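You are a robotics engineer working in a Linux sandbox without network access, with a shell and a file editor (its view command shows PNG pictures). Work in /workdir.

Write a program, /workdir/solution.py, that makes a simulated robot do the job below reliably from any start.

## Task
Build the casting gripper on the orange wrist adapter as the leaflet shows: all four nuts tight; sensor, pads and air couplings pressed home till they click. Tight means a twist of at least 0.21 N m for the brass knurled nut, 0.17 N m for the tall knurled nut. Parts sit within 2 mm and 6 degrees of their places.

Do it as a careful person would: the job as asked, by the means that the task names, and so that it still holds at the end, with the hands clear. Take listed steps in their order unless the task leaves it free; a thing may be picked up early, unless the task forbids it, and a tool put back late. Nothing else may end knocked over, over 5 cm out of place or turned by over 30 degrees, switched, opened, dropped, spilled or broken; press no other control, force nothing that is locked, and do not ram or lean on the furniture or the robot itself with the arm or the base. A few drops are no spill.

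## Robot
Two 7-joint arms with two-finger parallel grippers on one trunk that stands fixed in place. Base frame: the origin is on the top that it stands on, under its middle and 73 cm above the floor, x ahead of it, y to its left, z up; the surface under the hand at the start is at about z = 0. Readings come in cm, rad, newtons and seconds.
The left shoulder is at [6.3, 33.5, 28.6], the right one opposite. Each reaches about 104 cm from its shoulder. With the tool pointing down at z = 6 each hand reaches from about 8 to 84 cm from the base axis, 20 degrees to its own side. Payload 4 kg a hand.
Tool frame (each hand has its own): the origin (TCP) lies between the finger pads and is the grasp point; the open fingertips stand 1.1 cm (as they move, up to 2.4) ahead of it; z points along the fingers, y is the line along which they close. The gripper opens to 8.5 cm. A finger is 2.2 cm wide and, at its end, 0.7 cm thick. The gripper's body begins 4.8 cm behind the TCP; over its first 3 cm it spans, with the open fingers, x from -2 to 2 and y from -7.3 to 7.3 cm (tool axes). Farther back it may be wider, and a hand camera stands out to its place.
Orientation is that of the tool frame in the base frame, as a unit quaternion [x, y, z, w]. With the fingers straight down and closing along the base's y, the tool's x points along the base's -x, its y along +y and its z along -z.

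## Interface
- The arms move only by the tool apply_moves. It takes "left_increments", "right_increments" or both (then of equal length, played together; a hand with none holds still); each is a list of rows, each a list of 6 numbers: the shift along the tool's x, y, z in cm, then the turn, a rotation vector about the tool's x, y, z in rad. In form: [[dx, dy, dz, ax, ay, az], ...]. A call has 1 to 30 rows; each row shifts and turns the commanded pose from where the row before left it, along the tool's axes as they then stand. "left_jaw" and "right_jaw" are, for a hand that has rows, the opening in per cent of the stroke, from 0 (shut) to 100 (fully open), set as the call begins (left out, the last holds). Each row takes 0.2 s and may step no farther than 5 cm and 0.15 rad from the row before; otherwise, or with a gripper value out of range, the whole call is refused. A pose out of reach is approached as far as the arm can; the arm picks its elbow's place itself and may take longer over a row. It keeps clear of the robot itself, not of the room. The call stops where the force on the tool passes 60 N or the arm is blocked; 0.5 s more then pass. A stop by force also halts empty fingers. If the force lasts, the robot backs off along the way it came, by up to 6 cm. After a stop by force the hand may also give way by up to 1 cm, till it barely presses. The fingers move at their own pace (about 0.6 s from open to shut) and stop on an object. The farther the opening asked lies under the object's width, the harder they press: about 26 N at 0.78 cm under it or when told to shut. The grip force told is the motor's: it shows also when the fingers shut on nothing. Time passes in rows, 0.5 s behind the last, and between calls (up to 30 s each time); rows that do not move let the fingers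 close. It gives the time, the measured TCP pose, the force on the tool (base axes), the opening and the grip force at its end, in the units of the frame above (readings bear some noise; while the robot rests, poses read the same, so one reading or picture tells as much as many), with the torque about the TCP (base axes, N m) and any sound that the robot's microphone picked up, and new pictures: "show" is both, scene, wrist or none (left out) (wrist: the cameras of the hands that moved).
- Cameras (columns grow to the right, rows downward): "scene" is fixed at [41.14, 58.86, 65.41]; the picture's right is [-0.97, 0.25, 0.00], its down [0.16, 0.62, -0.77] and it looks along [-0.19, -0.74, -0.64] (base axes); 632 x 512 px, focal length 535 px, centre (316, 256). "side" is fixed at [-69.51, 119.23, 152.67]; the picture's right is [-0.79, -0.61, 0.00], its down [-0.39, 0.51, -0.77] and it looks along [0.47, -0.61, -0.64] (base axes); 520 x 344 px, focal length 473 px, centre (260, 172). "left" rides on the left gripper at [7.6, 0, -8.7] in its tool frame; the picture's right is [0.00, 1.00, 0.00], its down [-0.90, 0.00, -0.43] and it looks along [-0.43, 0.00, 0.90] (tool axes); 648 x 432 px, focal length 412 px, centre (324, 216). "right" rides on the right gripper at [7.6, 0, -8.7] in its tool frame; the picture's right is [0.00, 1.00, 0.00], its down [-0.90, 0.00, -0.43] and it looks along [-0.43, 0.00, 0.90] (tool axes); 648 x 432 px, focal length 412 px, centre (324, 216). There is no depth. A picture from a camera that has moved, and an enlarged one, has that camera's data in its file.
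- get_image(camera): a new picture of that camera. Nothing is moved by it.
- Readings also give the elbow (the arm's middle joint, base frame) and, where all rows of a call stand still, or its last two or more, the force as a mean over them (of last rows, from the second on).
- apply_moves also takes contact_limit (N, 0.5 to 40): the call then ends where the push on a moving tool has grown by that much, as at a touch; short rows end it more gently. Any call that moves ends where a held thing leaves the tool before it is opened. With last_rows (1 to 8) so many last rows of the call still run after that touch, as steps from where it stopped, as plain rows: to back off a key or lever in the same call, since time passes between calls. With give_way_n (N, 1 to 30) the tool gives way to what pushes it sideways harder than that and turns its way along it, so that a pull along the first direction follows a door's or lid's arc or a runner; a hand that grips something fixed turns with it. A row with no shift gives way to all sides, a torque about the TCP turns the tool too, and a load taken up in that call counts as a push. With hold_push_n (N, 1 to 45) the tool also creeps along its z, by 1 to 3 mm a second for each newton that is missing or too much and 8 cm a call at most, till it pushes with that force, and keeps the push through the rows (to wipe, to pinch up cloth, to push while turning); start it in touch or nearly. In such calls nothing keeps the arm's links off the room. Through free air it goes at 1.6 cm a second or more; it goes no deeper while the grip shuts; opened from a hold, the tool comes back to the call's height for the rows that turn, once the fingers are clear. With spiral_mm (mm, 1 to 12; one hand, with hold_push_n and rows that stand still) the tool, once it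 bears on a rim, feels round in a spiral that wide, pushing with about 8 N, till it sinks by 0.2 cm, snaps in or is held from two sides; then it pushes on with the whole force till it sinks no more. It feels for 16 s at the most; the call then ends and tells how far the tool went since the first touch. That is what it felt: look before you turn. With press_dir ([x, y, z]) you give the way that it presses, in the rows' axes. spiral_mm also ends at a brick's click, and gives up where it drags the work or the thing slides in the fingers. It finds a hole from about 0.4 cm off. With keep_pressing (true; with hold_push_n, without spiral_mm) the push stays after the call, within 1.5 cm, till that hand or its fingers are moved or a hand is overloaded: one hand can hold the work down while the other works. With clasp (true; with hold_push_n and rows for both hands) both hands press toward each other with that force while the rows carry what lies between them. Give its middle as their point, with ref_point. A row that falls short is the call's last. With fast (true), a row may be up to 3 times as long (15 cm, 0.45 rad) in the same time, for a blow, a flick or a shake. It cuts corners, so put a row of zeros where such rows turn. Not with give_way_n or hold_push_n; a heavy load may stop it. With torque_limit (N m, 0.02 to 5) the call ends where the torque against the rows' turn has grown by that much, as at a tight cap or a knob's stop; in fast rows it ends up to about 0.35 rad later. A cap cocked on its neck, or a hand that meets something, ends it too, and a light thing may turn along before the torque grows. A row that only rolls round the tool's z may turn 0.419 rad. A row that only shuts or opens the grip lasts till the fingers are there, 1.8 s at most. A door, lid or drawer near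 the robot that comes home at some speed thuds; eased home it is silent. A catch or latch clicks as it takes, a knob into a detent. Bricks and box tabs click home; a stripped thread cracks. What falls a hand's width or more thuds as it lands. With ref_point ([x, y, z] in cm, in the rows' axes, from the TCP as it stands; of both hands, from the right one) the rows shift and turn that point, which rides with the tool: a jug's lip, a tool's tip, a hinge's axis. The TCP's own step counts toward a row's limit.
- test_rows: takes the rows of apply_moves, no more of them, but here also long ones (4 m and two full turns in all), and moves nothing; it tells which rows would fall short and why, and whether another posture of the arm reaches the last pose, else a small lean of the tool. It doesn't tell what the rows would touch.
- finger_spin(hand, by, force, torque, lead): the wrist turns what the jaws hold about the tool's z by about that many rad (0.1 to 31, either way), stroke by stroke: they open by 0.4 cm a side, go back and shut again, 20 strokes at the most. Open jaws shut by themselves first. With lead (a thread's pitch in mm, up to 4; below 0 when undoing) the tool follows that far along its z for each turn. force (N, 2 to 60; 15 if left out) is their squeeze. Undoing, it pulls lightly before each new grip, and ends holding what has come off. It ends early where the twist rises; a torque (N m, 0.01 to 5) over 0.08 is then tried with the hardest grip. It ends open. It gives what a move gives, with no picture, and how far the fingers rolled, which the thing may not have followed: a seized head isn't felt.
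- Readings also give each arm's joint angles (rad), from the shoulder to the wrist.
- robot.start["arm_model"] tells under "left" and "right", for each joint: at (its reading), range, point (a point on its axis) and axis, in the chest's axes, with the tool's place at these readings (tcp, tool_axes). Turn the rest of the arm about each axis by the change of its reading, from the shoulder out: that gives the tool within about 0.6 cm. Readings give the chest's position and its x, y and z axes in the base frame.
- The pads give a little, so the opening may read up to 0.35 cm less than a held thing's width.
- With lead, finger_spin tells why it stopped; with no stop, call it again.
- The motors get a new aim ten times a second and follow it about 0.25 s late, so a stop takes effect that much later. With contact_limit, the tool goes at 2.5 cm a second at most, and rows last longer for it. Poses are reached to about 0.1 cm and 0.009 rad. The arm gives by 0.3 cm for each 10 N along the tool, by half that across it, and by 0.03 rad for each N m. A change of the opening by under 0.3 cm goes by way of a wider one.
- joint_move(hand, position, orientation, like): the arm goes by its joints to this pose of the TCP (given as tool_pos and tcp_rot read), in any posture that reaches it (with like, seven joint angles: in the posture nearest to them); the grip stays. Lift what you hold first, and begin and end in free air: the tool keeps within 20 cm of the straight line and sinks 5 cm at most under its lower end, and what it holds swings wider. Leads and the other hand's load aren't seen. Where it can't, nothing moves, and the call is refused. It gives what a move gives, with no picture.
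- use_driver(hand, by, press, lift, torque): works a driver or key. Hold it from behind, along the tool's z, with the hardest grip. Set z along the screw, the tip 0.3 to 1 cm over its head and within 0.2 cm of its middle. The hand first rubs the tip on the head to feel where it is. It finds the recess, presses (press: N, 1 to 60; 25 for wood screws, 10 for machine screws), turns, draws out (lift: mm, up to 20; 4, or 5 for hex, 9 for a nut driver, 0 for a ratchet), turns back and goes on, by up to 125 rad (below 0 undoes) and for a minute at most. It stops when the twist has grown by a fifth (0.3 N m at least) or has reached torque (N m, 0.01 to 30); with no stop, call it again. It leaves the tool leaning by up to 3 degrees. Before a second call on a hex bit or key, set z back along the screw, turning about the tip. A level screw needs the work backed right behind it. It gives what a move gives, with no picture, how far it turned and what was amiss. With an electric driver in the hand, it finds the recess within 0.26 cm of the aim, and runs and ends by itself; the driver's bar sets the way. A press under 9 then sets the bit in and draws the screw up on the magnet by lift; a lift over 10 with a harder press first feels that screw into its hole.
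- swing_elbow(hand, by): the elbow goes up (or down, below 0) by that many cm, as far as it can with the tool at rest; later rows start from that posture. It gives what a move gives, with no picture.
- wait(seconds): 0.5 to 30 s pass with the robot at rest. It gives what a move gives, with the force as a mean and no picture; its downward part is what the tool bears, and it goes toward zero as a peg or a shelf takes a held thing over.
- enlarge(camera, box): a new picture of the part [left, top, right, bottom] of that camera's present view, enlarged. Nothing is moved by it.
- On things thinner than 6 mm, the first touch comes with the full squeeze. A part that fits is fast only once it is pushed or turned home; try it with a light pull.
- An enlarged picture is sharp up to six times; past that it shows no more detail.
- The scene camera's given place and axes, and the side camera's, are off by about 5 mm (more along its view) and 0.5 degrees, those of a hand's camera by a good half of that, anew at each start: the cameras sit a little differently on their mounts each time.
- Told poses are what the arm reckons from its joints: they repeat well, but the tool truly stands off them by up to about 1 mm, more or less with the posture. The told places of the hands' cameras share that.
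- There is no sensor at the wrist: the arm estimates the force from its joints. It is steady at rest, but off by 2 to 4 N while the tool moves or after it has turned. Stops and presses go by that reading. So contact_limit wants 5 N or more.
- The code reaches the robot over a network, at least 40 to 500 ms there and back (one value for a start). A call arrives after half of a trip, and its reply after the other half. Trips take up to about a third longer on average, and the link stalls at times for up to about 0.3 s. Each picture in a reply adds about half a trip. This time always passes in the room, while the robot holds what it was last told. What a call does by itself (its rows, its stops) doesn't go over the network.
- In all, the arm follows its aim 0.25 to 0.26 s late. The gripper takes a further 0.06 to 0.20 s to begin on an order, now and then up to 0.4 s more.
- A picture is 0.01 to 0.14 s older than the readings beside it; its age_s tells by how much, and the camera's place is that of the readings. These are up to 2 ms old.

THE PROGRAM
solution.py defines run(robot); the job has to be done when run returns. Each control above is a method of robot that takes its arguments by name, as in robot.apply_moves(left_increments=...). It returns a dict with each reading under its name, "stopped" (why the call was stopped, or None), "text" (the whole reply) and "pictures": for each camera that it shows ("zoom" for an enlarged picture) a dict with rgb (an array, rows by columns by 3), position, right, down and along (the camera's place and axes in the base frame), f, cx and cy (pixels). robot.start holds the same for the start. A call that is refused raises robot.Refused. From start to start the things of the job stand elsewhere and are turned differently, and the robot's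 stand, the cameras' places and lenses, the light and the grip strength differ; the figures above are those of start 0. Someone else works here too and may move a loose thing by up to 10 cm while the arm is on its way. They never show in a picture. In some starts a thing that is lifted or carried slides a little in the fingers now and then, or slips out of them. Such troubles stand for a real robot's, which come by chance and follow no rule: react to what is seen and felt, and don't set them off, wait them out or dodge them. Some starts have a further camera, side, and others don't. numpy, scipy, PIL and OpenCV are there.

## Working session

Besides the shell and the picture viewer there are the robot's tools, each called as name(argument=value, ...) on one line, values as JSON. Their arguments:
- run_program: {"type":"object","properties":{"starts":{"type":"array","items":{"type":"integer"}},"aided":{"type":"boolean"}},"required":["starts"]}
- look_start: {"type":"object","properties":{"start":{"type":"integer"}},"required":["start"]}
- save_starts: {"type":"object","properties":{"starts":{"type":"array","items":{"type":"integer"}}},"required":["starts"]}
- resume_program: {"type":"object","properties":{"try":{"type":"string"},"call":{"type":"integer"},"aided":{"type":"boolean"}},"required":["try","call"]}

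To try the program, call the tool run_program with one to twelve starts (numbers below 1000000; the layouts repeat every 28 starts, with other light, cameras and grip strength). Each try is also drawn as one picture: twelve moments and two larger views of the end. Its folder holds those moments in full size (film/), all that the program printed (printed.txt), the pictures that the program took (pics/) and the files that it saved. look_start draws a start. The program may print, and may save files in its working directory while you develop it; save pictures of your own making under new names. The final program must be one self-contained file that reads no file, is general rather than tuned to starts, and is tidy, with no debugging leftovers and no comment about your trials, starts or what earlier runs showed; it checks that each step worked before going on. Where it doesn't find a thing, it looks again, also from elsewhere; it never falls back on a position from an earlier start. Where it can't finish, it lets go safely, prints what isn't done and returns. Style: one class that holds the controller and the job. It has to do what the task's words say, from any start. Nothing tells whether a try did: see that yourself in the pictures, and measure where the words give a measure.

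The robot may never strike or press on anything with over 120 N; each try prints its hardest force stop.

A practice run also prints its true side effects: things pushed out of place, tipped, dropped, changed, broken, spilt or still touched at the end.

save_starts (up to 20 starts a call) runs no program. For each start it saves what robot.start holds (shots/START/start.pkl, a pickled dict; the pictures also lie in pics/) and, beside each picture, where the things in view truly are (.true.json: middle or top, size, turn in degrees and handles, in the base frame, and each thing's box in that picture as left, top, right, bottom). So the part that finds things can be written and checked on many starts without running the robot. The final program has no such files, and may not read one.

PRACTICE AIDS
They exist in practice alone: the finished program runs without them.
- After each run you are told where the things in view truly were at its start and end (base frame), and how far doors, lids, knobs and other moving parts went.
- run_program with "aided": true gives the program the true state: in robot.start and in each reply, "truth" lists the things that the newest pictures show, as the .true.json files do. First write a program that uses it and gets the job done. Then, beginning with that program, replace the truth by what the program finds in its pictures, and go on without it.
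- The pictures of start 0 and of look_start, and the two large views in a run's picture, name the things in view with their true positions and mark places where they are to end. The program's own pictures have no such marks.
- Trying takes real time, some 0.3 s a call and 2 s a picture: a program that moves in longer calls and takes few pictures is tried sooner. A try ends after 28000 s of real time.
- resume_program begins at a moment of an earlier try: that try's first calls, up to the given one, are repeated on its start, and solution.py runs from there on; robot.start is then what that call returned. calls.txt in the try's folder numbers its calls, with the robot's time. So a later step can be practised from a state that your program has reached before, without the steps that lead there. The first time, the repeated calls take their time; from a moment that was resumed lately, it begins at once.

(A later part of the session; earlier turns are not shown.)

```bash
cd /workdir/dev; cat p3_vision.py p4_space.py
```

```text
# ---------------------------------------------------------------- pictures

OPPONENT = np.array([[0.333, 0.333, 0.333], [0.7, -0.7, 0.0], [0.4, 0.4, -0.8]], np.float32)


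def true_camera(told, error):
    return shifted(told @ error.mount, error.offset) if error else told


def edge_layer(rgb, scale):
    """A picture with fewer pixels: its tones, its edges (strength and doubled direction), and how faint an edge may be."""
    rgb = cv2.resize(rgb.astype(np.float32), None, fx=1 / scale, fy=1 / scale, interpolation=cv2.INTER_AREA)
    tones = np.log(cv2.GaussianBlur(rgb, (0, 0), 0.8) + 25) @ OPPONENT.T
    gx, gy = (cv2.Sobel(tones, cv2.CV_32F, *order, scale=1 / 8) for order in ((1, 0), (0, 1)))
    edges = cv2.GaussianBlur(np.dstack([(gx * gx - gy * gy).sum(axis=2), 2 * (gx * gy).sum(axis=2)]), (0, 0), 0.6)
    power = np.linalg.norm(edges, axis=2)
    return Record(scale=scale, tones=tones, edges=edges, power=power, faint=max(0.009, 2.5 * float(np.sqrt(np.median(power)))))


def layer_for(view, pixels):
    """The coarsest layer whose pixels span no more than so many of the view's."""
    return view.layers[int(np.clip(np.log2(pixels), 0, len(view.layers) - 1))]


def make_view(picture, hand=None, error=None):
    told = pose(picture["position"], np.column_stack([picture[k] for k in ("right", "down", "along")]))
    told[:3, :3] = turn(turn_vector(told[:3, :3]))
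    view = Record(rgb=picture["rgb"], told=told, camera=true_camera(told, error), hand=hand, screens=[], f=picture["f"],
                  doubt=0.0, centre=np.array([picture["cx"], picture["cy"]]) - 0.5, size=np.array(picture["rgb"].shape[1::-1]))
    view.layers = [edge_layer(view.rgb, scale) for scale in (1, 2, 4)]
    view.tones = view.layers[0].tones
    return view


def project(view, points):
    seen = local(view.camera, points)
    depth = np.maximum(seen[..., 2], 0.5)
    return seen[..., :2] / depth[..., None] * view.f + view.centre, depth


def in_picture(view, pixels, border=2):
    return np.all((pixels > border) & (pixels < view.size - 1 - border), axis=-1)


def sight(view, pixels):
    pixels = np.asarray(pixels, float)
    rays = np.concatenate([(pixels - view.centre) / view.f, np.ones(pixels.shape[:-1] + (1,))], axis=-1)
    return unit(rays @ view.camera[:3, :3].T)


def on_level(view, pixels, z):
    """Where the lines of sight through pixels meet the level z."""
    rays, eye = sight(view, pixels), view.camera[:3, 3]
    return eye + rays * ((z - eye[2]) / np.minimum(rays[..., 2:], -1e-3))


def sample(image, pixels):
    grid = pixels.astype(np.float32).reshape(len(pixels), -1, 2)
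    values = cv2.remap(image, grid, None, cv2.INTER_LINEAR)
    return values.reshape(pixels.shape[:-1] + image.shape[2:])


def drawn_edges(view, shape, frame, screens=()):
    """The shape's edges as the view shows them: points, pixels, normals in the picture, lengths in cm, depths."""
    points, ways, lengths = shown_edges(shape, frame, view.camera[:3, 3], [*view.screens, *screens])
    pixels, depth = project(view, points)
    run = (project(view, points + 0.01 * ways)[0] - pixels) * (100 * depth / view.f)[:, None]
    keep = in_picture(view, pixels) & (np.linalg.norm(run, axis=1) > 0.15)
    return Record(points=points[keep], pixels=pixels[keep], normals=unit(run[keep])[:, ::-1] * [1, -1],
                  lengths=(lengths * np.minimum(np.linalg.norm(run, axis=1), 1))[keep], depth=depth[keep])


def doubled(normals):
    return np.stack([normals[..., 0] ** 2 - normals[..., 1] ** 2, 2 * normals[..., 0] * normals[..., 1]], axis=-1)


def nearest_edges(view, drawn, reach):
    """For each drawn point, how many pixels off the best edge within reach lies, and how clear it is (0 to 1)."""
    span = max(2.0, reach * view.f / np.median(drawn.depth))
    layer = layer_for(view, span / 2.5)
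    span /= layer.scale
    steps = np.arange(-int(span) - 1, int(span) + 2)
    probes = (drawn.pixels[:, None] + 0.5) / layer.scale - 0.5 + steps[:, None] * drawn.normals[:, None]
    along = 1.5 * drawn.normals[:, None, ::-1] * [1, -1]
    field = sum(sample(layer.edges, probes + k * along) for k in (-1, 0, 1)) / 3
    power = np.sqrt(np.maximum(np.sum(field * doubled(drawn.normals)[:, None], axis=2), 0))
    before, peak, after = power[:, :-2], power[:, 1:-1], power[:, 2:]
    clear = peak ** 2 / (peak ** 2 + layer.faint ** 2) * ((peak >= before) & (peak > after))
    best = np.argmax(clear * peak ** 0.3 * np.exp(-(steps[1:-1] / span) ** 2), axis=1)
    before, peak, after, clear = (a[np.arange(len(best)), best] for a in (before, peak, after, clear))
    between = np.clip((after - before) / np.maximum(2 * (2 * peak - before - after), 1e-9), -0.5, 0.5)
    return (steps[1:-1][best] + between) * layer.scale, np.maximum(1.25 * clear - 0.25, 0)


def edge_terms(view, shape, frame, reach, screens=()):
    """How far (cm) the picture's edges lie from the shape's, along which directions, and how much each counts."""
    drawn, reach = drawn_edges(view, shape, frame, screens), max(reach, view.doubt)
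    if len(drawn.points) < 4:
        return None
    offsets, clear = nearest_edges(view, drawn, reach)
    slant = np.sum(drawn.normals * (drawn.pixels - view.centre), axis=1) / view.f
    drawn.across = np.column_stack([drawn.normals, -slant]) @ view.camera[:3, :3].T
    drawn.miss = offsets * drawn.depth / view.f
    drawn.scale = np.maximum(reach / 2, 0.8 * drawn.depth / view.f)
    drawn.match = clear / (1 + (drawn.miss / drawn.scale) ** 2) ** 2
    drawn.weight = drawn.match * drawn.lengths / drawn.scale ** 2
    return drawn


def moved(frame, change, about):
    return pose(about + change[:3], turn(change[3:])) @ shifted(frame, -about)


def best_motion(items, views, reaches, slack, screens=(), axes=np.eye(3)):
    """The motion that lays the items' edges on those in the views; slack is how far it may shift and turn, along axes."""
    basis = np.kron(np.eye(2), axes)
    hold = basis @ np.diag(1 / np.square(slack)) @ basis.T
    total, motion = np.zeros(6), np.eye(4)
    for reach in reaches:
        now = [thing(item.shape, motion @ item.frame) for item in items]
        middle, normal, pull = middle_of(now[0]), hold.copy(), -hold @ total
        for view, item in itertools.product(views, now):
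            terms = edge_terms(view, item.shape, item.frame, reach, [*screens, *(t for t in now if t is not item)])
            if terms:
                rates = np.hstack([terms.across, np.cross(terms.points - middle, terms.across)])
                normal += rates.T @ (rates * terms.weight[:, None])
                pull += rates.T @ (terms.miss * terms.weight)
        change = np.linalg.solve(normal, pull)
        motion, total = moved(motion, change, middle), total + change
    return motion


def fit(shape, frame, views, reaches, slack, screens=(), axes=np.eye(3)):
    return best_motion([thing(shape, frame)], views, reaches, slack, screens, axes) @ frame


def agreement(shape, frame, views, reach=0.06, screens=()):
    """The length of the shape's edges that the views bear out, and the length that they should show."""
    terms = list(filter(None, (edge_terms(view, shape, frame, reach, screens) for view in views)))
    return sum(t.match @ t.lengths for t in terms), sum(t.lengths.sum() for t in terms) + 1e-6


def calibrate(shape, frame, views, errors, reaches):
    """Fits a level shape together with each hand's errors: its camera's mount, and the offset of its told places."""
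    hold = np.diag(1 / np.square([5, 5, 0.2] + ([0.25] * 3 + [0.007] * 3 + [0.1] * 3) * len(HANDS)))
    for reach in reaches:
        state = np.concatenate([np.zeros(3)] + [np.r_[errors[h].mount[:3, 3], turn_vector(errors[h].mount[:3, :3]),
                                                      errors[h].offset] for h in HANDS])
        normal, pull = hold.copy(), -hold @ state
        for view in views:
            terms = edge_terms(view, shape, frame, reach)
            if terms:
                rates, first = np.zeros((len(terms.miss), len(state))), 3 + 9 * HANDS.index(view.hand)
                rates[:, :3] = np.column_stack([terms.across[:, :2], np.cross(terms.points - frame[:3, 3], terms.across)[:, 2]])
                across = terms.across @ view.camera[:3, :3]
                rates[:, first:first + 9] = -np.hstack([across, np.cross(local(view.camera, terms.points), across), terms.across])
                normal += rates.T @ (rates * terms.weight[:, None])
                pull += rates.T @ (terms.miss * terms.weight)
        change = np.linalg.solve(normal, pull)
        frame = moved(frame, np.array([*change[:2], 0, 0, 0, change[2]]), frame[:3, 3])
        for hand, step in zip(HANDS, change[3:].reshape(-1, 9)):
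            errors[hand].mount = errors[hand].mount @ pose(step[:3], turn(step[3:6]))
            errors[hand].offset = errors[hand].offset + step[6:]
        for view in views:
            view.camera = true_camera(view.told, errors[view.hand])
    return frame


# ---------------------------------------------------------------- free space

CAMERA = pose((7.63, 0, -8.68), axes_from((-0.43, 0, 0.903), EY))
WIDE_OPEN = 8.5
FAR = 6.0
SELF_GAP = 1.5


def fingertip(opening):
    """How far the fingertips stand ahead of the TCP."""
    return np.sqrt(5.7 ** 2 - (opening / 2 - 0.6) ** 2) - 3.3


def balls(start, end, radius, count):
    """A row of balls: (x, y, z, radius) for each."""
    return np.column_stack([np.linspace(start, end, count), np.full(count, radius)])


@functools.lru_cache(maxsize=None)
def hand_balls(opening):
    """Balls that fill the hand, in the tool frame; all but the fingers' have a margin added."""
    y, z = opening / 2, fingertip(opening)
    knuckle = np.array([0, 6.1 - 0.05 * (4.25 - y) ** 2, -8.3 + 0.42 * (4.25 - y)])
    finger = np.vstack([*(balls((x, y + 0.35, z - 0.35), (x, y + 0.35, z - 3.4), 0.36, 6) for x in (-0.76, 0, 0.76)),
                        balls((0, y + 0.8, z - 1.35), (0, y + 0.8, z - 3.3), 0.78, 4),
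                        *(balls((x, y + 2.1, z - 4.6), knuckle + x * EX, 1.1, 4) for x in (-0.5, 0.5)),
                        *(balls((x, y + 0.7, z - 4.6), (x, 1.4, -8), 1.0, 4) for x in (-1.1, 1.1))])
    return np.vstack([finger, finger * [1, -1, 1, 1], balls((0, -1.6, -7.3), (0, 1.6, -7.3), 2.7, 3),
                      balls((0, 0, -11.5), (0, 0, -27), 5.0, 5), balls((8.1, -0.6, -9.5), (8.1, 0.6, -9.5), 2.6, 2),
                      balls((-4.3, 0, -9.2), (-4.3, 0, -11.2), 2.7, 2), balls((6.3, -3.2, -15.7), (6.3, 3.2, -15.7), 2.9, 3)])


@functools.lru_cache(maxsize=None)
def finger_screen(opening):
    """The fingers as they block the hand camera's view, in the tool frame."""
    y, z = opening / 2, fingertip(opening)
    return make_shape(*(block((-x, x), sorted((side * (y + near), side * (y + far))), (z - back, z - front), "hand")
                        for side in (1, -1) for x, near, far, back, front in
                        ((1.2, -0.05, 0.8, 4, -0.1), (1.0, 0.5, 1.75, 4, 0.5), (2.1, -0.4, 4.2, 9, 3.4))), spacing=4)


def placed(frames, group):
    """The balls of a group for each of the frames that carry it."""
    frames = np.asarray(frames)
    centres = group[..., :3] @ frames[:, :3, :3].transpose(0, 2, 1) + frames[:, None, :3, 3]
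    return np.dstack([centres, np.broadcast_to(group[..., 3], centres.shape[:2])])


def hands_at(tools, openings):
    return placed(tools, np.array([hand_balls(round(max(o, 0), 1)) for o in np.broadcast_to(openings, len(tools))]))


def part_balls(shape):
    points = shape.points[::len(shape.points) // 70 + 1]
    return np.column_stack([points, np.zeros(len(points))])


def link_balls(arm, joints):
    """Balls along the upper arm and the forearm, six each, for rows of joint angles."""
    shoulder, elbow, wrist = forward(arm, joints)[1][:, 1::2].transpose(1, 0, 2)
    centres = np.concatenate([np.linspace(shoulder, elbow, 7)[1:], np.linspace(elbow, wrist, 7)[1:]]).transpose(1, 0, 2)
    radii = [5.5, 5.5, 5.5, 5.5, 6.0, 6.8, 6.0, 5.0, 5.0, 5.0, 5.3, 5.8]
    return np.dstack([centres, np.broadcast_to(radii, centres.shape[:2])])


def column_balls(arm):
    """The part of an arm that stays where it is."""
    return np.vstack([balls(arm.shoulder * [1, 1, 0], arm.shoulder - 9 * EZ, 5.2, 7), [[*arm.shoulder, 7.0]]])


MAST = np.vstack([balls((0, 0, 1), (0, 0, 5), 5.2, 3), balls((0, 0, 10), (-12, 0, 70), 2.4, 25),
                  *(balls((-10, y, 9.4), (6, y, 9.4), 1.9, 9) for y in (-1.4, 1.4))])


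def gap_to_balls(groups, others):
    """For each group of balls, how far it stays from the others."""
    distances = cdist(groups[..., :3].reshape(-1, 3), others[:, :3]) - others[:, 3]
    return (distances.min(axis=1).reshape(groups.shape[:2]) - groups[..., 3]).min(axis=1)


def gap_to_things(groups, things):
    """For each group of balls, how far it stays from the things; FAR at the most."""
    centres, radii = groups[..., :3].reshape(-1, 3), groups[..., 3].ravel()
    gaps = np.full(len(centres), FAR)
    low, high = (centres - radii[:, None]).min(axis=0) - FAR, (centres + radii[:, None]).max(axis=0) + FAR
    for thing in things:
        middle = carry(thing.frame, thing.shape.middle)
        if np.linalg.norm(middle - np.clip(middle, low, high)) > thing.shape.radius:
            continue
        points = local(thing.frame, centres)
        near = np.flatnonzero(np.maximum(thing.shape.low - points, points - thing.shape.high).max(axis=1) - radii < gaps)
        for solid in thing.shape.solids:
            gaps[near] = np.minimum(gaps[near], solid_distance(solid, points[near]) - radii[near])
    return gaps.reshape(groups.shape[:2]).min(axis=1)


def viewpoint(target, azimuth, elevation, distance):
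    """The tool pose whose camera sees the target clear of the fingers, looking toward azimuth and down by elevation."""
    along = heading(azimuth) * np.cos(elevation) - EZ * np.sin(elevation)
    eye = pose(target - distance * along, axes_from(along, heading(azimuth + np.pi / 2)) @ turn(-0.175 * EX))
    return eye @ inverse(CAMERA)


def raised(frame, level):
    return shifted(frame, max(0.0, level - frame[2, 3]) * EZ)
```

```bash
cd /workdir/dev; cat p5_find.py p5b_identify.py
```

```text
# ---------------------------------------------------------------- finding things

HUES = {"red": (10, 42), "orange": (42, 66), "brass": (66, 105), "blue": (-140, -90)}


def colour_mask(view, colour, least=0.3):
    tones = view.tones - np.median(view.tones[::4, ::4], axis=(0, 1))
    hue = np.degrees(np.arctan2(tones[..., 2], tones[..., 1]))
    return (hue > HUES[colour][0]) & (hue < HUES[colour][1]) & (np.hypot(tones[..., 1], tones[..., 2]) > least)


def orange_place(views):
    """The place on the table that most looks like the orange plate, or None."""
    grid = np.dstack(np.meshgrid(np.arange(10.0, 55), np.arange(-100.0, 100), [1.0], indexing="ij"))
    votes = sum(sample(colour_mask(view, "orange").astype(np.float32), project(view, grid)[0]) for view in views)
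    votes = cv2.blur(np.minimum(votes, 2) ** 2, (17, 17))
    return grid.reshape(-1, 3)[votes.argmax()] if votes.max() > 0.1 else None


def blob_pixels(view, colour, least_area):
    _, _, stats, centres = cv2.connectedComponentsWithStats(colour_mask(view, colour).astype(np.uint8))
    return centres[1:][stats[1:, cv2.CC_STAT_AREA] >= least_area]


def find_adapter(view):
    """The adapter's pose, from its red and blue ports and its edges, or None."""
    best = (0.3, None)
    reds, blues = (on_level(view, blob_pixels(view, colour, 40), BAR) for colour in ("red", "blue"))
    for red, blue in itertools.product(reds, blues):
        if abs(np.linalg.norm(blue - red) - 2 * PORT[1]) < 0.8:
            frame = pose((red + blue) / 2, axes_from(EZ, np.cross(blue - red, EZ))) @ pose((-PORT[0], 0, -BAR))
            frame = fit(ADAPTER, frame, [view], (0.8, 0.6, 0.4, 0.3, 0.2, 0.15), (1, 1, 0.5, 1e-3, 1e-3, 0.2))
            best = max(best, (np.divide(*agreement(ADAPTER, frame, [view], 0.2)), frame), key=lambda pair: pair[0])
    return best[1]


STATIONS = (-42, -28, -14, 0, 14, 28, 42)
CELL = 0.25
PLAN = np.dstack(np.meshgrid(np.arange(-34, 26, CELL), np.arange(-56, 56, CELL), [0.0], indexing="ij"))


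def is_floor(solid):
    return solid.colour == "board" or solid is ADAPTER.solids[0]


def unexplained(view, things, on_top=False):
    """A mask of what the view shows beside the robot and the things. What a part may lie on hides only its edges."""
    mask = np.ones(view.rgb.shape[:2], np.uint8)
    for item in [*view.screens, *things]:
        bearing = [is_floor(solid) or (on_top and solid.colour in ("orange", "blue", "metal", "black")) for solid in item.shape.solids]
        for solid in itertools.compress(item.shape.solids, np.logical_not(bearing)):
            pixels, depth = project(view, np.maximum(carry(item.frame, solid.rim), [-np.inf, -np.inf, 0]))
            if np.sum(depth > 1.5) > 2:
                cv2.fillConvexPoly(mask, cv2.convexHull(pixels[depth > 1.5].round().astype(np.int32)), 0)
        if any(bearing):
            drawn = drawn_edges(view, item.shape, item.frame)
            run = drawn.normals[:, ::-1] * [1, -1] * (0.6 * drawn.lengths * view.f / drawn.depth)[:, None]
            cv2.polylines(mask, list(np.stack([drawn.pixels - run, drawn.pixels + run], 1).round().astype(np.int32)), False, 0)
    pixels, depth = project(view, view.robot[:, :3])
    for pixel, radius in zip(pixels[depth > 8], (view.robot[:, 3] * view.f * np.linalg.norm(view.robot[:, :3] - view.camera[:3, 3], axis=1) / depth ** 2)[depth > 8]):
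        cv2.circle(mask, pixel.round().astype(int).tolist(), int(radius), 0, -1)
    grow = int(2 + 0.15 * view.f / view.camera[2, 3])
    return cv2.erode(mask, cv2.getStructuringElement(cv2.MORPH_ELLIPSE, (2 * grow + 1,) * 2)).astype(np.float32)


def from_above(views, masks, images, points, blur):
    """What the images show at the points of a plan, averaged over the views where the masks allow."""
    pixels = [project(view, points)[0] for view in views]
    total = sum(sample(image * mask, p) for image, mask, p in zip(images, masks, pixels))
    count = sum(sample(mask, p) for mask, p in zip(masks, pixels))
    return cv2.GaussianBlur(total, (0, 0), blur / CELL) / (cv2.GaussianBlur(count, (0, 0), blur / CELL) + 0.3)


def best_rectangle(plan, points, allowed, size, yaws):
    """The pose of the rectangle that stands out most from what lies around it in a plan."""
    reach = np.arange(-int(np.hypot(*size) / 2 / CELL) - 8, int(np.hypot(*size) / 2 / CELL) + 9) * CELL
    around, best = np.dstack(np.meshgrid(reach, reach, [0.0], indexing="ij")), (0, None)
    for yaw in yaws:
        gap = (np.abs(around @ turn(yaw * EZ))[..., :2] - np.divide(size, 2)).max(axis=2)
        kernel = -np.sign(gap) * (np.abs(gap) < 1.5)
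        scores = cv2.filter2D(plan, -1, (kernel / (kernel > 0).sum()).astype(np.float32)) * allowed
        best = max(best, (scores.max(), pose(points.reshape(-1, 3)[scores.argmax()] * [1, 1, 0], turn(yaw * EZ))), key=lambda pair: pair[0])
    return best[1]


def paleness(view):
    tone = view.tones[..., 0]
    return np.clip(tone - np.percentile(tone[::4, ::4], 45), 0, 0.4)


def business(view):
    layer = view.layers[0]
    return layer.power / (layer.power + 6 * layer.faint ** 2)


LEVEL = (1, 1, 1e-3, 1e-4, 1e-4, 0.2)


def find_furniture(views, adapter):
    """The two parts boards and the leaflet."""
    masks, images = [unexplained(view, [adapter]) for view in views], [paleness(view) for view in views]
    ground = carry(adapter.frame, PLAN)
    plan = from_above(views, masks, images, ground + 1.5 * EZ, 0.3)
    boards = []
    for side in (-1, 1):
        frame = best_rectangle(plan, ground, (PLAN[..., 0] < 6) & (np.abs(PLAN[..., 1] - 27 * side) < 13), (24, 15), np.arange(0, np.pi, 0.07))
        boards.append(thing(BOARD, fit(BOARD, frame, views, (0.9, 0.6, 0.4, 0.25, 0.15), LEVEL, [adapter]), "board"))
    plan = from_above(views, masks, images, ground, 0.3)
    frame = best_rectangle(plan, ground, (PLAN[..., 0] > 11) & (np.abs(PLAN[..., 1]) < 28), (5, 42), np.arange(-0.4, 0.4, 0.03))
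    frame = fit(LEAFLET_FACE, frame @ pose((-2.5, 0, 0), LEAFLET_LEAN), views, (0.9, 0.6, 0.4, 0.25, 0.15), LEVEL, [adapter])
    return boards + [thing(LEAFLET, frame, "leaflet")]


def ground_level(points, things):
    """The height of what lies under each point: the table, a board, or the top of something that stands upright."""
    level = np.zeros(np.shape(points)[:-1])
    for item in things:
        own = local(item.frame, points)
        if is_level(item) and item.frame[2, 2] > 0 and np.linalg.norm((own - item.shape.middle)[..., :2], axis=-1).min() < item.shape.radius:
            for solid in item.shape.solids:
                over = solid_gap(solid, own * [1, 1, 0] + (solid.high[2] - 0.2) * EZ) < -0.15
                over &= is_floor(solid) | (own[..., 2] > solid.high[2] - 0.5)
                level = np.maximum(level, over * (item.frame[2, 3] + solid.high[2]))
    return level


def peaks(plan, points, least):
    tops = (plan >= cv2.dilate(plan, np.ones((13, 13)))) & (plan > least)
    order = np.argsort(-plan[tops])
    return list(zip(plan[tops][order], points[tops][order]))


def plan_of(views, things, adapter, on_top, images, blur):
    """A plan of what the images show just above the ground beside the things, or on top of them; and the plan's points."""
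    ground = carry(adapter.frame, PLAN)
    level = ground_level(ground + 20 * on_top * EZ, things)
    points = ground + (level + 1.3)[..., None] * EZ
    plan = from_above(views, [unexplained(view, things, on_top) for view in views], images, points, blur)
    return plan * ((level > 3) & (shape_gap(HALO, PLAN) < 0) if on_top else ground[..., 0] > -2), points


def blue_spot(views, things, adapter, on_top):
    """The middle of the longest blue thing that isn't among the things, or None."""
    images = [colour_mask(view, "blue", 0.2).astype(np.float32) for view in views]
    frame = best_rectangle(*plan_of(views, things, adapter, on_top, images, 0.4), True, (5, 26), np.arange(0, np.pi, 0.07))
    return None if frame is None else frame[:3, 3] + (3 + BAR * on_top) * EZ


def busy_spots(views, things, adapter, on_top):
    """Places where the views show something that the things don't account for, the clearest first."""
    return peaks(*plan_of(views, things, adapter, on_top, [business(view) for view in views], 1.0), 0.12)


SURE = 3.5
TILTS = {"ring": (0, 30, 90), "brass nut": (0, 25, 53, 90, 180), "sensor": (0, 25, 87, 180), "tall nut": (0, 25, 80, 180),
         "pad": (0, 30, 90, 128, 180), "blue coupling": (0, 25, 87, 180), "red coupling": (0, 25, 87, 180)}
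LEANS = {"finger": [(0, 0), (0, -10), (0, 10), (0, -22), (0, 22), (20, 0), (-20, 0), (90, 0), (-90, 0), (0, -90), (0, -70), (0, -115), (180, 38)],
         "body": [(0, 0), (2, 0), (90, 0), (-90, 0), (160, 0), (-160, 0)]}
COLOURS = {"ring": "brass", "brass nut": "brass", "sensor": "yellow", "tall nut": "black", "pad": "white", "finger": "metal",
           "body": "blue", "blue coupling": "blue", "red coupling": "red"}


def attitudes(kind):
    """The ways that a part can stand, lie or lean, as axes."""
    leans = LEANS.get(kind) or [(0, tilt) for tilt in TILTS[kind]]
    for roll, pitch in np.radians(leans):
        count = 24 if kind == "finger" else 48 if kind == "body" else 1 + int(23 * np.sin(pitch))
        for yaw in np.arange(count) * 2 * np.pi / count:
            yield turn(yaw * EZ) @ turn(pitch * EY) @ turn(roll * EX)


def has_colour(view, colour):
    if colour in ("brass", "yellow", "red", "blue"):
        return colour_mask(view, "brass" if colour == "yellow" else colour, 0.22)
    tones = view.tones - np.median(view.tones[::4, ::4], axis=(0, 1))
    grey = np.hypot(tones[..., 1], tones[..., 2]) < 0.22
    dark = view.tones[..., 0] < np.log(25 + 48)
    return grey & (dark if colour == "black" else ~dark if colour == "white" else True)


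def colour_share(view, part, things):
    """How much of the part's main colour shows where it should."""
    mask = np.zeros(view.rgb.shape[:2], np.uint8)
    for solid in sorted(part.shape.solids, key=lambda s: s.colour != COLOURS[part.kind]):
        hull = cv2.convexHull(project(view, carry(part.frame, solid.rim))[0].round().astype(np.int32))
        cv2.fillConvexPoly(mask, hull, int(solid.colour == COLOURS[part.kind]))
    pixels = np.argwhere(mask)[:, ::-1]
    pixels = pixels[::len(pixels) // 150 + 1]
    if not len(pixels):
        return 0.5
    points = on_level(view, pixels, carry(part.frame, part.shape.middle)[2])
    shown = ~np.any([hidden(t.shape, local(t.frame, points), local(t.frame, view.camera[:3, 3])) for t in view.screens + things], axis=0)
    return (has_colour(view, COLOURS[part.kind])[pixels[shown, 1], pixels[shown, 0]].sum() + 2) / (shown.sum() + 4)


WAYS = doubled(np.array([heading(a)[:2] for a in np.arange(8) * np.pi / 8]))


def ridge_windows(layer, free, reach):
    """For each direction and pixel, how clearly edges of that direction show within reach around the pixel."""
    maps, free = [], cv2.resize(free, layer.power.shape[::-1])
    for way in WAYS:
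        power = np.sqrt(layer.power) * np.maximum(unit(layer.edges) @ way, 0)
        ridge = np.maximum(power - 1.15 * cv2.GaussianBlur(power, (0, 0), 1.6), 0) ** 2
        clear = cv2.blur(cv2.dilate(ridge / (ridge + 0.5 * layer.faint ** 2), np.ones((3, 3))), (3, 3))
        maps.append(np.pad(clear * free + 0.25 * (1 - free), reach, constant_values=0.22))
    return np.lib.stride_tricks.sliding_window_view(np.array(maps, np.float32), (2 * reach + 1,) * 2, axis=(1, 2))


def may_sink(kind):
    """How deep a part can stand in a hole of a board."""
    return 1.0 if kind == "sensor" or "coupling" in kind else 0.0


def resting(view, pixel, kind, axes, things, on_top):
    """A part in this attitude, with its middle seen at the pixel, at each height where something could bear it."""
    shape = SHAPES[kind]
    points, last = (shape.points - shape.middle) @ axes.T, -np.inf
    for level in (0, PLATE, BOARD.high[2], *np.arange(3.2, 11, 1.0) * on_top):
        middle = on_level(view, pixel, level - points[:, 2].min())
        heights = middle[2] + points[:, 2] - ground_level(middle + points * [0.8, 0.8, 1], things)
        if -0.7 < heights.min() < 0.9 and middle[2] - heights.min() > last + 0.4:
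            last = middle[2] - heights.min()
            for sunk in {0, may_sink(kind) * (level == BOARD.high[2] and axes[2, 2] > 0.99999)}:
                yield thing(shape, pose(on_level(view, pixel, last - sunk) - axes @ shape.middle, axes), kind)


def guesses(view, spot, kinds, things, radius, on_top):
    """For each kind whose colour shows near the spot, a few poses in which its edges meet those of the view."""
    (pixel, depth), free = project(view, spot), unexplained(view, things, on_top)
    layer = layer_for(view, view.f / depth / 9)
    reach = int(radius * view.f / depth / layer.scale)
    windows = ridge_windows(layer, free, reach)[..., ::2, ::2]
    near = free * (np.linalg.norm(np.dstack(np.indices(free.shape)[::-1]) - pixel, axis=2) < reach * layer.scale)
    for kind in kinds:
        if np.sum(near * has_colour(view, COLOURS[kind])) * (depth / view.f) ** 2 < 0.25:
            continue
        shape, found = SHAPES[kind], []
        for axes in attitudes(kind):
            drawn = drawn_edges(view, shape, pose(spot - axes @ shape.middle, axes))
            some = slice(None, None, len(drawn.points) // 90 + 1)
            x, y = (drawn.pixels[some] / layer.scale).astype(int).T
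            way = np.argmax(doubled(drawn.normals[some]) @ WAYS.T, axis=1)
            scores = np.tensordot(drawn.lengths[some], windows[way, y, x] - 0.25, 1) * some.step
            shift = np.array(np.unravel_index(scores.argmax(), scores.shape))[::-1] * 2 - reach
            found.append((scores.max(), pixel + shift * layer.scale, axes))
        found.sort(key=lambda guess: -guess[0])
        for _, at, axes in found[:4] + [guess for guess in found if guess[2][2, 2] > 0.99999][:1]:
            yield from (part for part in resting(view, at, kind, axes, things, on_top) if colour_share(view, part, []) > 0.3)


def gap_below(part, things):
    points = carry(part.frame, part.shape.points)
    return np.min(points[:, 2] - ground_level(points, things))


def nearby(part, things, gap=4.0):
    return [t for t in things if gap_to_things(np.array([[[*middle_of(part), part.shape.radius]]]), [t])[0] < gap]


def variants(part, things):
    """The part as it is, and set level on the ground if it leans a little, or free to lean if it is level."""
    yield part
    axes, middle = part.frame[:3, :3], middle_of(part)
    if is_level(part):
        yield thing(part.shape, moved(part.frame, np.array([0, 0, 0, 0.01, 0, 0]), middle), part.kind)
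    elif abs(axes[2, 2]) > 0.87:
        axes = axes_from(np.sign(axes[2, 2]) * EZ, axes[:, 0])
        level = thing(part.shape, pose(middle - axes @ part.shape.middle, axes), part.kind)
        yield thing(part.shape, shifted(level.frame, -gap_below(level, things) * EZ), part.kind)


def judged(part, close, far, things):
    """The part fitted to close and far views, with a score for how well they bear it out; a level part stays level."""
    screens, level = nearby(part, things), is_level(part)
    frame = fit(part.shape, part.frame, close + far, (0.5, 0.4, 0.3, 0.3, 0.2, 0.2, 0.12, 0.12),
                (0.6, 0.6, 0.001, 1e-5, 1e-5, 0.3) if level else (0.6, 0.6, 0.6, 0.3, 0.3, 0.3), screens)
    part = thing(part.shape, frame, part.kind)
    evidence = sum(np.dot(agreement(part.shape, frame, views, 0.12, screens), (1, -0.3)) / max(len(views), 1) for views in (close, far))
    gap, colour = gap_below(part, things), np.mean([colour_share(view, part, screens) for view in close])
    part.score = (evidence + level * (1 + 0.1 * abs(evidence)) - 20 * max(0, 0.7 - colour)
                  - 5 * max(0, gap - 0.3, -gap - 0.3 - may_sink(part.kind) * (tilt_of(part) < 0.2)))
    part.views = close
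    return part


def alike(a, b):
    axis = angle(a.frame[:3, 2], b.frame[:3, 2])
    return (a.kind == b.kind and np.linalg.norm(middle_of(a) - middle_of(b)) < 0.7
            and (min(axis, np.pi - axis) if a.kind == "ring" else axis) < 0.45)


def showing(views, place, things, count):
    """The views that show a place best."""
    clear = [v for v in views if in_picture(v, project(v, place)[0], 15) and not any(
        hidden(t.shape, local(t.frame, place[None]), local(t.frame, v.camera[:3, 3]))[0] for t in v.screens + things)]
    return sorted(clear, key=lambda v: project(v, place)[1] / v.f)[:count]


def ranked(parts, close, far, things):
    """The distinct ones among guessed parts, fitted and scored, the likeliest first."""
    parts = sorted((judged(part, close, far, things) for part in parts), key=lambda part: -part.score)
    return [part for k, part in enumerate(parts) if not any(alike(part, better) and is_level(part) == is_level(better) for better in parts[:k])][:5]


def held_pose(shape, before, view):
    """The pose of a part between the fingers, which may have slid or swung since, and how much of it the view bears out."""
    axes, pivot = view.tool[:3, :3], carry(view.tool, 1.5 * EZ)
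    expected = agreement(shape, before, [view])[1]

    def shown(frame):
        found, length = agreement(shape, frame, [view], 0.12)
        return found / max(length, 0.8 * expected)

    best = fit(shape, before, [view], (0.25, 0.2, 0.12, 0.08, 0.06), (0.08, 0.06, 0.025, 0.03, 0.04, 0.03), axes=axes)
    for starts, play in (([(0, 0, 0), (0, 0.6, 0), (0, 0, 0.25), (0, 0, -0.25)], 0.04),
                         (itertools.product((-0.5, 0, 0.5), (-0.5, 0.4, 1.2), np.arange(-2, 3) * 0.3), 0.15)):
        slid = max((fit(shape, moved(before, np.r_[axes @ (x, 0, z), tilt * axes[:, 1]], pivot), [view],
                        (0.5, 0.4, 0.3, 0.2, 0.12, 0.08, 0.06), (play, 0.06, 0.4, 0.03, 0.2, 0.03), axes=axes)
                    for x, z, tilt in starts), key=shown)
        best = slid if shown(slid) > shown(best) + 0.1 else best
        if shown(best) > 0.42:
            break
    return best, shown(best)
```

```bash
cd /workdir/dev; cat p5c_grasp.py p6_motion.py
```

```text
# ---------------------------------------------------------------- grasps

STANDOFF = 7.5
HOVER = 4.5
TOUCHING = 0.1


def symmetries(kind):
    """The turns about its upright axis that leave a part as it is."""
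    count = {"finger": 1, "body": 2}.get(kind, 24)
    return np.array([pose(axes=turn(2 * np.pi * k / count * EZ)) for k in range(count)])


def tool_poses(point, closing, down, width, pitches, depths, offsets):
    """Poses of the tool on a part, pitched away from down; the fingertips reach past the point by the depths."""
    down = unit(down - closing * (down @ closing))
    tools = np.tile(np.eye(4), (len(pitches), 1, 1))
    tools[:, :3, :3] = np.column_stack([np.cross(closing, down), closing, down]) @ turn(np.outer(pitches, EY))
    tools[:, :3, 3] = point + tools[:, :3, 0] * np.reshape(offsets, (-1, 1)) + tools[:, :3, 2] * np.reshape(depths - fingertip(width), (-1, 1))
    return tools


def make_grip(tool, width, play, cost, **more):
    return Record(tool=tool, width=width, opening=width + 2 * play, cost=cost + 10 * (0.7 - play), **more)


@functools.lru_cache(maxsize=None)
def fitting_grips(kind):
    """The grips, from above, with which a part can be fitted; those that differ only by its symmetry share a plain pose."""
    width, tip = KINDS[kind].width, KINDS[kind].tip
    if kind == "body":
        options = [((0, y, tip + 0.8), EX, pitch, 0.8, 4 * abs(y) + 30 * abs(pitch))
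                   for y in (0, -2.5, 2.5, -5, 5) for pitch in (0, -0.25, 0.25, -0.5, 0.5)]
    elif kind == "finger":
        options = [((x, 0, z), side * EY, 0, 0, cost) for side in (1, -1) for x, z, cost in ((2.2, tip, 0), (1.6, 1.2, 8))]
    else:
        options = [((0, 0, tip + 1.1 * abs(pitch)), EY, pitch, 0, 100 * abs(pitch)) for pitch in (0, -0.12, 0.12)]
    plains = [(tool_poses(point, closing, -EZ, width, [pitch], depth, 0)[0], cost) for point, closing, pitch, depth, cost in options]
    return [make_grip(spin @ plain, width, play, cost, plain=plain)
            for plain, cost in plains for spin in symmetries(kind) for play in (0.7, 0.4)]


def holds(part):
    """Where a part can be held: points on it, each with the line along which the fingers close, the width and a cost."""
    kind, shape = KINDS[part.kind], part.shape
    if part.kind == "body":
        return [((0, y, kind.waist), EX, kind.width, 2.5 * abs(y)) for y in (0, -3, 3, -6, 6)]
    if part.kind == "finger":
        return [((0.9, 0, 2.3), EY, 2.4, 0), ((1.1, 0, 1.1), EY, 2.4, 0), ((4.2, 0, 0.45), EY, 2.4, 4),
                ((0.9, 0, 2.5), EX, 1.8, 0), ((3.8, 0, 0.4), EZ, 0.8, 4), ((2.9, 0, 0.4), EX, 5.8, 8)]
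    level = axes_from(EZ, part.frame[2, :3])[:, 1]
    bands = [(kind.waist, kind.width, 0), (kind.waist + 0.3 + 0.2 * (part.kind == "pad"), kind.width, 3)]
    bands += [(1.4, 1.48, 4)] * (part.kind == "tall nut")
    return ([(z * EZ, spin[:3, :3] @ level, width, cost) for z, width, cost in bands for spin in symmetries(part.kind)[:12]]
            + [(shape.middle, EZ, shape.high[2], 4)])


def rests(part, closing, upright):
    """The sides of a part that may point up when it is set down, each with its slant from a true rest."""
    if upright:
        ups, rocks = [EZ, -EZ][:1 + (part.kind == "ring")], KINDS[part.kind].rocks
        return [(turn(slant * closing) @ up, abs(slant)) for up in ups for slant in {0, -rocks, rocks} if abs(up @ closing) < 0.1]
    across = np.cross(closing, EZ) if abs(closing[2]) < 0.1 else part.frame[2, :3] * [1, 1, 0]
    ups = {"finger": [EX, EY, -EY], "body": []}.get(part.kind, [unit(across), -unit(across)])
    return [(up, 0) for up in ups if abs(up @ closing) < 0.1]


def lowest(groups):
    return (groups[..., 2] - groups[..., 3]).min(axis=-1)


def moving_grips(part, upright, count, random):
    """Grips with which a part can be taken and set down on the table, upright or lying; rest is its pose there."""
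    down, found = -part.frame[2, :3], []
    options = [(point, side * closing, width, cost, up, slant) for point, closing, width, cost in holds(part) for side in (1, -1)
               if abs(down @ closing) < 0.45 for up, slant in rests(part, closing, upright) if angle(up, -down) < 2.0]
    for point, closing, width, cost, up, slant in options:
        pitches, depths, offsets, plays = random.uniform([-1.15, 0.25, -0.8, 0.3], [1.15, 1, 0.8, 0.9], (count // len(options) + 1, 4)).T
        tools, plays = tool_poses(point, closing, down, width, pitches, depths, offsets), np.minimum(plays, 0.7).round(1)
        leans = np.array([angle(tools[:, :3, 2], way) for way in (down, -up)])
        rest = pose(-np.min(part.shape.points @ up) * EZ, axes_from(up, closing).T)
        keep = np.flatnonzero(leans.max(axis=0) < 1.15)
        if not len(keep):
            continue
        gaps = np.minimum(*(lowest(hands_at(frame @ tools[keep], width)) for frame in (rest, part.frame)))
        keep, gaps = keep[gaps > TOUCHING], gaps[gaps > TOUCHING]
        if len(keep):
            fits = gap_to_things(hands_at(tools[keep], width), [thing(part.shape, pose())]) > -0.07
            costs = cost + 8 * abs(down @ closing) + 18 * slant + 6 * (leans ** 2).sum(axis=0) + 8 * (1 - depths) + 4 * np.abs(offsets)
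            found += [make_grip(tools[i], width, plays[i], costs[i] + 12 * max(0.45 - gap, 0), rest=rest)
                      for i, gap in zip(keep[fits], gaps[fits])]
    return found


def standoff(tool):
    """The pose from which the hand goes in to grip."""
    return backed(tool, STANDOFF / max(-tool[2, 2], 0.6))


def strain(joints):
    """What a posture costs for fine work: a stretched arm is soft, and joints near their ends leave no room to correct."""
    elbow, roll = joints[..., 3], np.abs(joints[..., 6])
    return 25 * np.maximum(1.0 - elbow, 0) + 40 * np.maximum(elbow - 2.4, 0) + 10 * np.maximum(roll - 2.6, 0)


def way_out(part, grip, things):
    """The tool's poses that take a gripped part out from among the things, or None."""
    tool, best = part.frame @ grip.tool, (-0.4, None)
    sideways = [0.35 * EZ + length * heading(a) for length in (2, 4.5, 7) for a in np.arange(8) * np.pi / 4]
    for first in [EZ, -4 * tool[:3, 2], *sideways]:
        way = [shifted(tool, first), shifted(tool, first + (STANDOFF - first[2]) * EZ)]
        tools = np.array([tool] + through([tool] + way, step=0.5))
        gaps = gap_to_things(placed(tools @ inverse(grip.tool), part_balls(part.shape)), things)
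        wanted = np.minimum(gaps[0] - 0.05 + 0.25 * np.linalg.norm(tools[:, :3, 3] - tool[:3, 3], axis=1), 0.25)
        slack = min(np.min(gaps - wanted), 4 * gap_to_things(hands_at(tools, grip.width), things).min())
        if slack >= 0:
            return way
        best = max(best, (slack, way), key=lambda pair: pair[0])
    return best[1]


class CastingGripperJob:
    """The controller of both arms, and the job that they do. A step that goes wrong raises a RuntimeError."""

    def __init__(self, robot):
        self.robot, self.readings = robot, dict(robot.start)
        self.arms = {hand: read_arm(robot.start, hand) for hand in HANDS}
        self.lenses = {hand: [robot.start["pictures"][hand][key] for key in ("f", "cx", "cy")] for hand in HANDS}
        self.errors = {hand: Record(mount=np.eye(4), offset=np.zeros(3), biases=[np.zeros(3)]) for hand in HANDS}
        self.aims = {hand: self.told(hand) for hand in HANDS}
        self.openings = dict.fromkeys(HANDS, WIDE_OPEN)
        self.held = dict.fromkeys(HANDS)
        self.random = np.random.default_rng(0)
        self.sounds = ""
        self.adapter, self.steps, self.last_seen = None, leaflet_steps(), {}
        self.room, self.furniture, self.loose, self.fitted = [thing(TABLE, pose())], [], [], []

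    # ------------------------------------------------------------ readings and controls

    def call(self, control, **arguments):
        try:
            reply = getattr(self.robot, control)(**arguments)
        except self.robot.Refused as refusal:
            raise RuntimeError(f"{control} was refused: {refusal}") from refusal
        self.readings.update(reply)
        self.sounds += str(reply.get("heard", ""))
        return reply

    def told(self, hand):
        return pose(self.readings[f"{hand}_tool_pos"], Rotation.from_quat(self.readings[f"{hand}_tcp_rot"]).as_matrix())

    def correction(self, hand):
        return self.errors[hand].offset + np.median(self.errors[hand].biases, axis=0)

    def tool(self, hand):
        return shifted(self.told(hand), self.correction(hand))

    def aim(self, hand):
        return shifted(self.aims[hand], self.correction(hand))

    def joints(self, hand):
        return np.array(self.readings[f"{hand}_joint angles"])

    def width(self, hand):
        return self.readings[f"{hand}_grip_width"]

    def play(self, hand, path, opening=None, **options):
        """Leads the tool along a path of poses; tells why it was stopped, if it was."""
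        path = [shifted(step, -self.correction(hand)) for step in path]
        if opening is not None:
            self.openings[hand] = opening
            options[f"{hand}_jaw"] = float(np.clip(opening / WIDE_OPEN * 100, 0, 100))
        for first in range(0, len(path), 30):
            start, part = self.aims[hand], path[first:first + 30]
            stopped = self.call("apply_moves", **{f"{hand}_increments": rows_along(start, part)}, **options)["stopped"]
            self.aims[hand] = self.told(hand) if stopped else part[-1]
            if stopped and "on the row's line" in stopped:
                self.aims[hand] = min(through([start] + part, step=0.02, swing=0.01),
                                      key=lambda passed: np.dot(apart(passed, self.told(hand)), (1, 2)))
            self.check_hold(hand, stopped)
            if stopped:
                return stopped
        return None

    def check_hold(self, hand, stopped):
        part = self.held[hand]
        if part and (self.width(hand) < part.grip.width / 2 or "left the tool" in str(stopped)):
            part.frame, self.held[hand] = self.tool(hand) @ part.in_hand, None
            self.lose(part)
            raise RuntimeError(f"the {part.kind} slipped out of the {hand} hand")

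    def move(self, hand, goal, opening=None, step=4.8, **options):
        return self.play(hand, line(self.aim(hand), goal, step), opening, **options)

    def look(self, hand, target=None, span=None):
        """A view from a hand's camera; with a target, enlarged to show span cm around it."""
        picture = None
        if target is not None:
            x, y, depth = local(self.tool(hand) @ CAMERA, target)
            scale, centre = self.lenses[hand][0] / max(depth, 1), np.array(self.lenses[hand][1:])
            half = centre * max(span * scale / centre[1], 1 / 3)
            if half[1] < 0.85 * centre[1]:
                middle = np.clip(centre + np.array([x, y]) * scale, half, 2 * centre - half)
                picture = self.call("enlarge", camera=hand, box=[int(v) for v in (*middle - half, *middle + half)])["pictures"]["zoom"]
        view = make_view(picture or self.call("get_image", camera=hand)["pictures"][hand], hand, self.errors[hand])
        self.errors[hand].biases.append((view.told @ inverse(CAMERA))[:3, 3] - self.told(hand)[:3, 3])
        view.tool = shifted(view.told @ inverse(CAMERA), self.errors[hand].offset)
        view.screens = [thing(finger_screen(round(max(self.width(hand), 0), 1)), view.tool)]
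        view.robot = np.vstack([MAST, *map(column_balls, self.arms.values()), self.arm_balls(OTHER[hand], self.joints(OTHER[hand]))[0]])
        return view

    # ------------------------------------------------------------ moving through free space

    def scenery(self, without=None):
        """The known things on the table."""
        return [t for t in self.furniture + self.fitted + self.loose if t is not without]

    def things(self, without=None):
        return self.room + self.scenery(without)

    def arm_balls(self, hand, joints):
        """Balls that fill an arm, its hand and what it holds, for rows of joint angles."""
        joints, part = np.atleast_2d(joints), self.held[hand]
        tools = forward(self.arms[hand], joints)[0]
        load = [placed(tools @ part.in_hand, part_balls(part.shape))] if part else []
        return np.hstack([hands_at(tools, self.width(hand)), link_balls(self.arms[hand], joints), *load])

    def clearance(self, hand, tools, joints, openings, things):
        """For each pose, how far the hand and its arm stay from the things and from the robot's standing parts."""
        palm, links = hands_at(tools, openings), link_balls(self.arms[hand], joints)
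        standing = np.vstack([MAST, column_balls(self.arms[OTHER[hand]])])
        return np.min([gap_to_things(palm, things), gap_to_things(links, things) - 0.5,
                       gap_to_balls(np.hstack([palm, links]), standing) - SELF_GAP,
                       gap_to_balls(palm, column_balls(self.arms[hand])) - SELF_GAP], axis=0)

    def room_at(self, hand, tools, openings, things):
        """The clearance at each pose (-FAR where the arm can't take it), and the joint angles there."""
        tools = np.array(tools)
        joints, room = postures(self.arms[hand], tools)
        gaps, good = np.full(len(tools), -FAR), room > 0.08
        if good.any():
            gaps[good] = self.clearance(hand, tools[good], joints[good], np.broadcast_to(openings, len(tools))[good], things)
        return gaps, joints

    def surroundings(self):
        """What a travelling hand keeps clear of: the things, and the layers over them in which a stray part may lie."""
        layers = [thing(CLUTTER, pose())]
        if self.last_seen:
            layers.append(thing(HALO, shifted(self.adapter.frame, max(carry(t.frame, t.shape.high)[2] for t in self.fitted) * EZ)))
        return layers + self.things()

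    def effort(self, hand, joints):
        """About how many seconds the arm needs to get to these joint angles."""
        return np.abs((joints - self.joints(hand)) * [2, 2, 1, 1.5, 1, 1, 1]).max(axis=-1) / 0.7

    def ways(self, hand, goal):
        """Paths to a goal, from the straight and low ones to detours."""
        arm, here = self.arms[hand], self.aim(hand)
        lowest = min(here[2, 3], goal[2, 3])
        for level in [lowest] + [z for z in (13, 17, 22, 28, 35) if z > lowest + 2]:
            rise, arrival = line(here, raised(here, level)), raised(goal, level)
            (last,), room = postures(arm, [arrival])
            if room[0] > 0:
                across = sweep(arm, follow(arm, self.joints(hand), rise)[0][-1], last)[:-1]
                yield through([here] + rise * int(level > here[2, 3]) + across + [arrival] + [goal] * int(level > goal[2, 3]))
        first, last = self.joints(hand), postures(arm, [goal])[0][0]
        for _ in range(25):
            via = (first + last) / 2 + self.random.normal([0, -0.2, 0, 0, 0, 0, 0], [0.3, 0.2, 0, 0.3, 0.2, 0.3, 0.3])
            yield through([here] + sweep(arm, first, via) + sweep(arm, via, last)[:-1] + [goal])

    def route(self, hand, goal, opening):
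        """A path to the goal that keeps clear of everything, or None."""
        arm, part, things, best = self.arms[hand], self.held[hand], self.surroundings(), (-np.inf, None)
        other = self.arm_balls(OTHER[hand], self.joints(OTHER[hand]))[0]
        standing = np.vstack([MAST, *map(column_balls, self.arms.values())])
        for path in self.ways(hand, goal):
            joints, miss = follow(arm, self.joints(hand), path)
            if miss > 2e-3 or joint_room(arm, joints[1:]).min() < min(0.03, joint_room(arm, joints[0])):
                continue
            joints = np.insert(joints, range(1, len(joints)), (joints[1:] + joints[:-1]) / 2, axis=0)
            tools = forward(arm, joints)[0]
            gaps = np.minimum(self.clearance(hand, tools, joints, opening, things),
                              gap_to_balls(self.arm_balls(hand, joints), other) - SELF_GAP)
            if part:
                load = placed(tools @ part.in_hand, part_balls(part.shape))
                gaps = np.min([gaps, gap_to_things(load, things), gap_to_balls(load, standing) - SELF_GAP], axis=0)
            ramps = [gaps[end] - 0.15 + 0.1 * np.linalg.norm(tools[:, :3, 3] - tools[end, :3, 3], axis=1) for end in (0, -1)]
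            slack = np.min(gaps - np.minimum(2.0, np.minimum(*ramps)))
            if slack >= 0:
                return path
            if gaps.min() > min(0.8, gaps[0] - 0.15, gaps[-1] - 0.15) and slack > best[0]:
                best = slack, path
        return best[1]

    def make_way(self, hand, swept):
        """Takes an arm to a place of rest, well away from the swept balls."""
        arm = self.arms[hand]
        side = np.sign(arm.shoulder[1])
        rests = [pose(arm.shoulder + reach * heading(side * a) + up * EZ, axes_from(-EZ, heading(side * a + roll)))
                 for a in np.arange(-0.3, 1.8, 0.3) for reach, up in ((30, 3), (20, 10), (13, 20)) for roll in (-1.2, 0, 1.2)]
        gaps, joints = self.room_at(hand, rests, WIDE_OPEN, self.surroundings())
        worth = np.minimum(gap_to_balls(self.arm_balls(hand, joints), swept), 25) - self.effort(hand, joints)
        for index in sorted(np.flatnonzero(gaps > 3), key=lambda i: -worth[i])[:8]:
            path = self.route(hand, rests[index], self.openings[hand])
            if path:
                self.play(hand, path)
                return

    def set_posture(self, hand):
        """Lifts the hand into free air and brings the arm into the elbow-up posture there."""
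        here = raised(self.tool(hand), 36)
        self.move(hand, here)
        bearing = np.arctan2(*(here[:3, 3] - self.arms[hand].shoulder)[1::-1])
        rests = [pose(np.minimum(here[:3, 3], [38, np.inf, 40]), axes_from(-EZ, heading(bearing + roll))) for roll in (-1.5, 0, 1.5)]
        joints, room = postures(self.arms[hand], rests)
        best = np.argmin(np.abs(joints - self.joints(hand)).max(axis=1) + 10 * (room < 0))
        self.call("joint_move", hand=hand, position=rests[best][:3, 3].tolist(), like=joints[best].tolist(),
                  orientation=Rotation.from_matrix(rests[best][:3, :3]).as_quat().tolist())
        self.aims[hand] = rests[best]

    def travel(self, hand, goal, opening=None):
        """Takes the hand to a goal through free air; the other arm makes way if need be."""
        other, width = OTHER[hand], self.openings[hand] if opening is None else opening
        width = self.width(hand) if self.held[hand] else width
        swept = self.arm_balls(hand, np.linspace(self.joints(hand), postures(self.arms[hand], [goal])[0][0], 8)).reshape(-1, 4)
        if gap_to_balls(self.arm_balls(other, self.joints(other)), swept)[0] < 7:
            self.make_way(other, swept)
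        for attempt in range(3):
            path = self.route(hand, goal, width)
            if not path:
                if attempt:
                    break
                self.set_posture(hand)
                continue
            stopped = self.play(hand, path, opening)
            if stopped:
                raise RuntimeError(f"the {hand} hand was stopped on its way: {stopped}")
            distance, twist = apart(self.tool(hand), goal)
            if distance < 0.4 and twist < 0.03:
                return
            self.aims[hand] = self.told(hand)
            if np.linalg.norm(self.readings[f"{hand}_ft_force"]) > 18:
                raise RuntimeError(f"the {hand} hand met something on its way")
        raise RuntimeError(f"the {hand} hand finds no way to {goal[:3, 3].round()}")

    def go_and_look(self, hands, viewpoints, target=None, span=None):
        """A view from the handiest usable viewpoint, or None; viewpoints are pairs of a pose and a cost in seconds."""
        options = []
        for hand in hands:
            gaps, joints = self.room_at(hand, [tool for tool, _ in viewpoints], WIDE_OPEN, self.surroundings())
            options += [(viewpoints[i][1] + self.effort(hand, joints[i]), hand, i) for i in np.flatnonzero(gaps > 2)]
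        for _, hand, index in sorted(options)[:3]:
            try:
                self.travel(hand, viewpoints[index][0], WIDE_OPEN)
            except RuntimeError:
                continue
            return self.look(hand, target, span)
        return None
```

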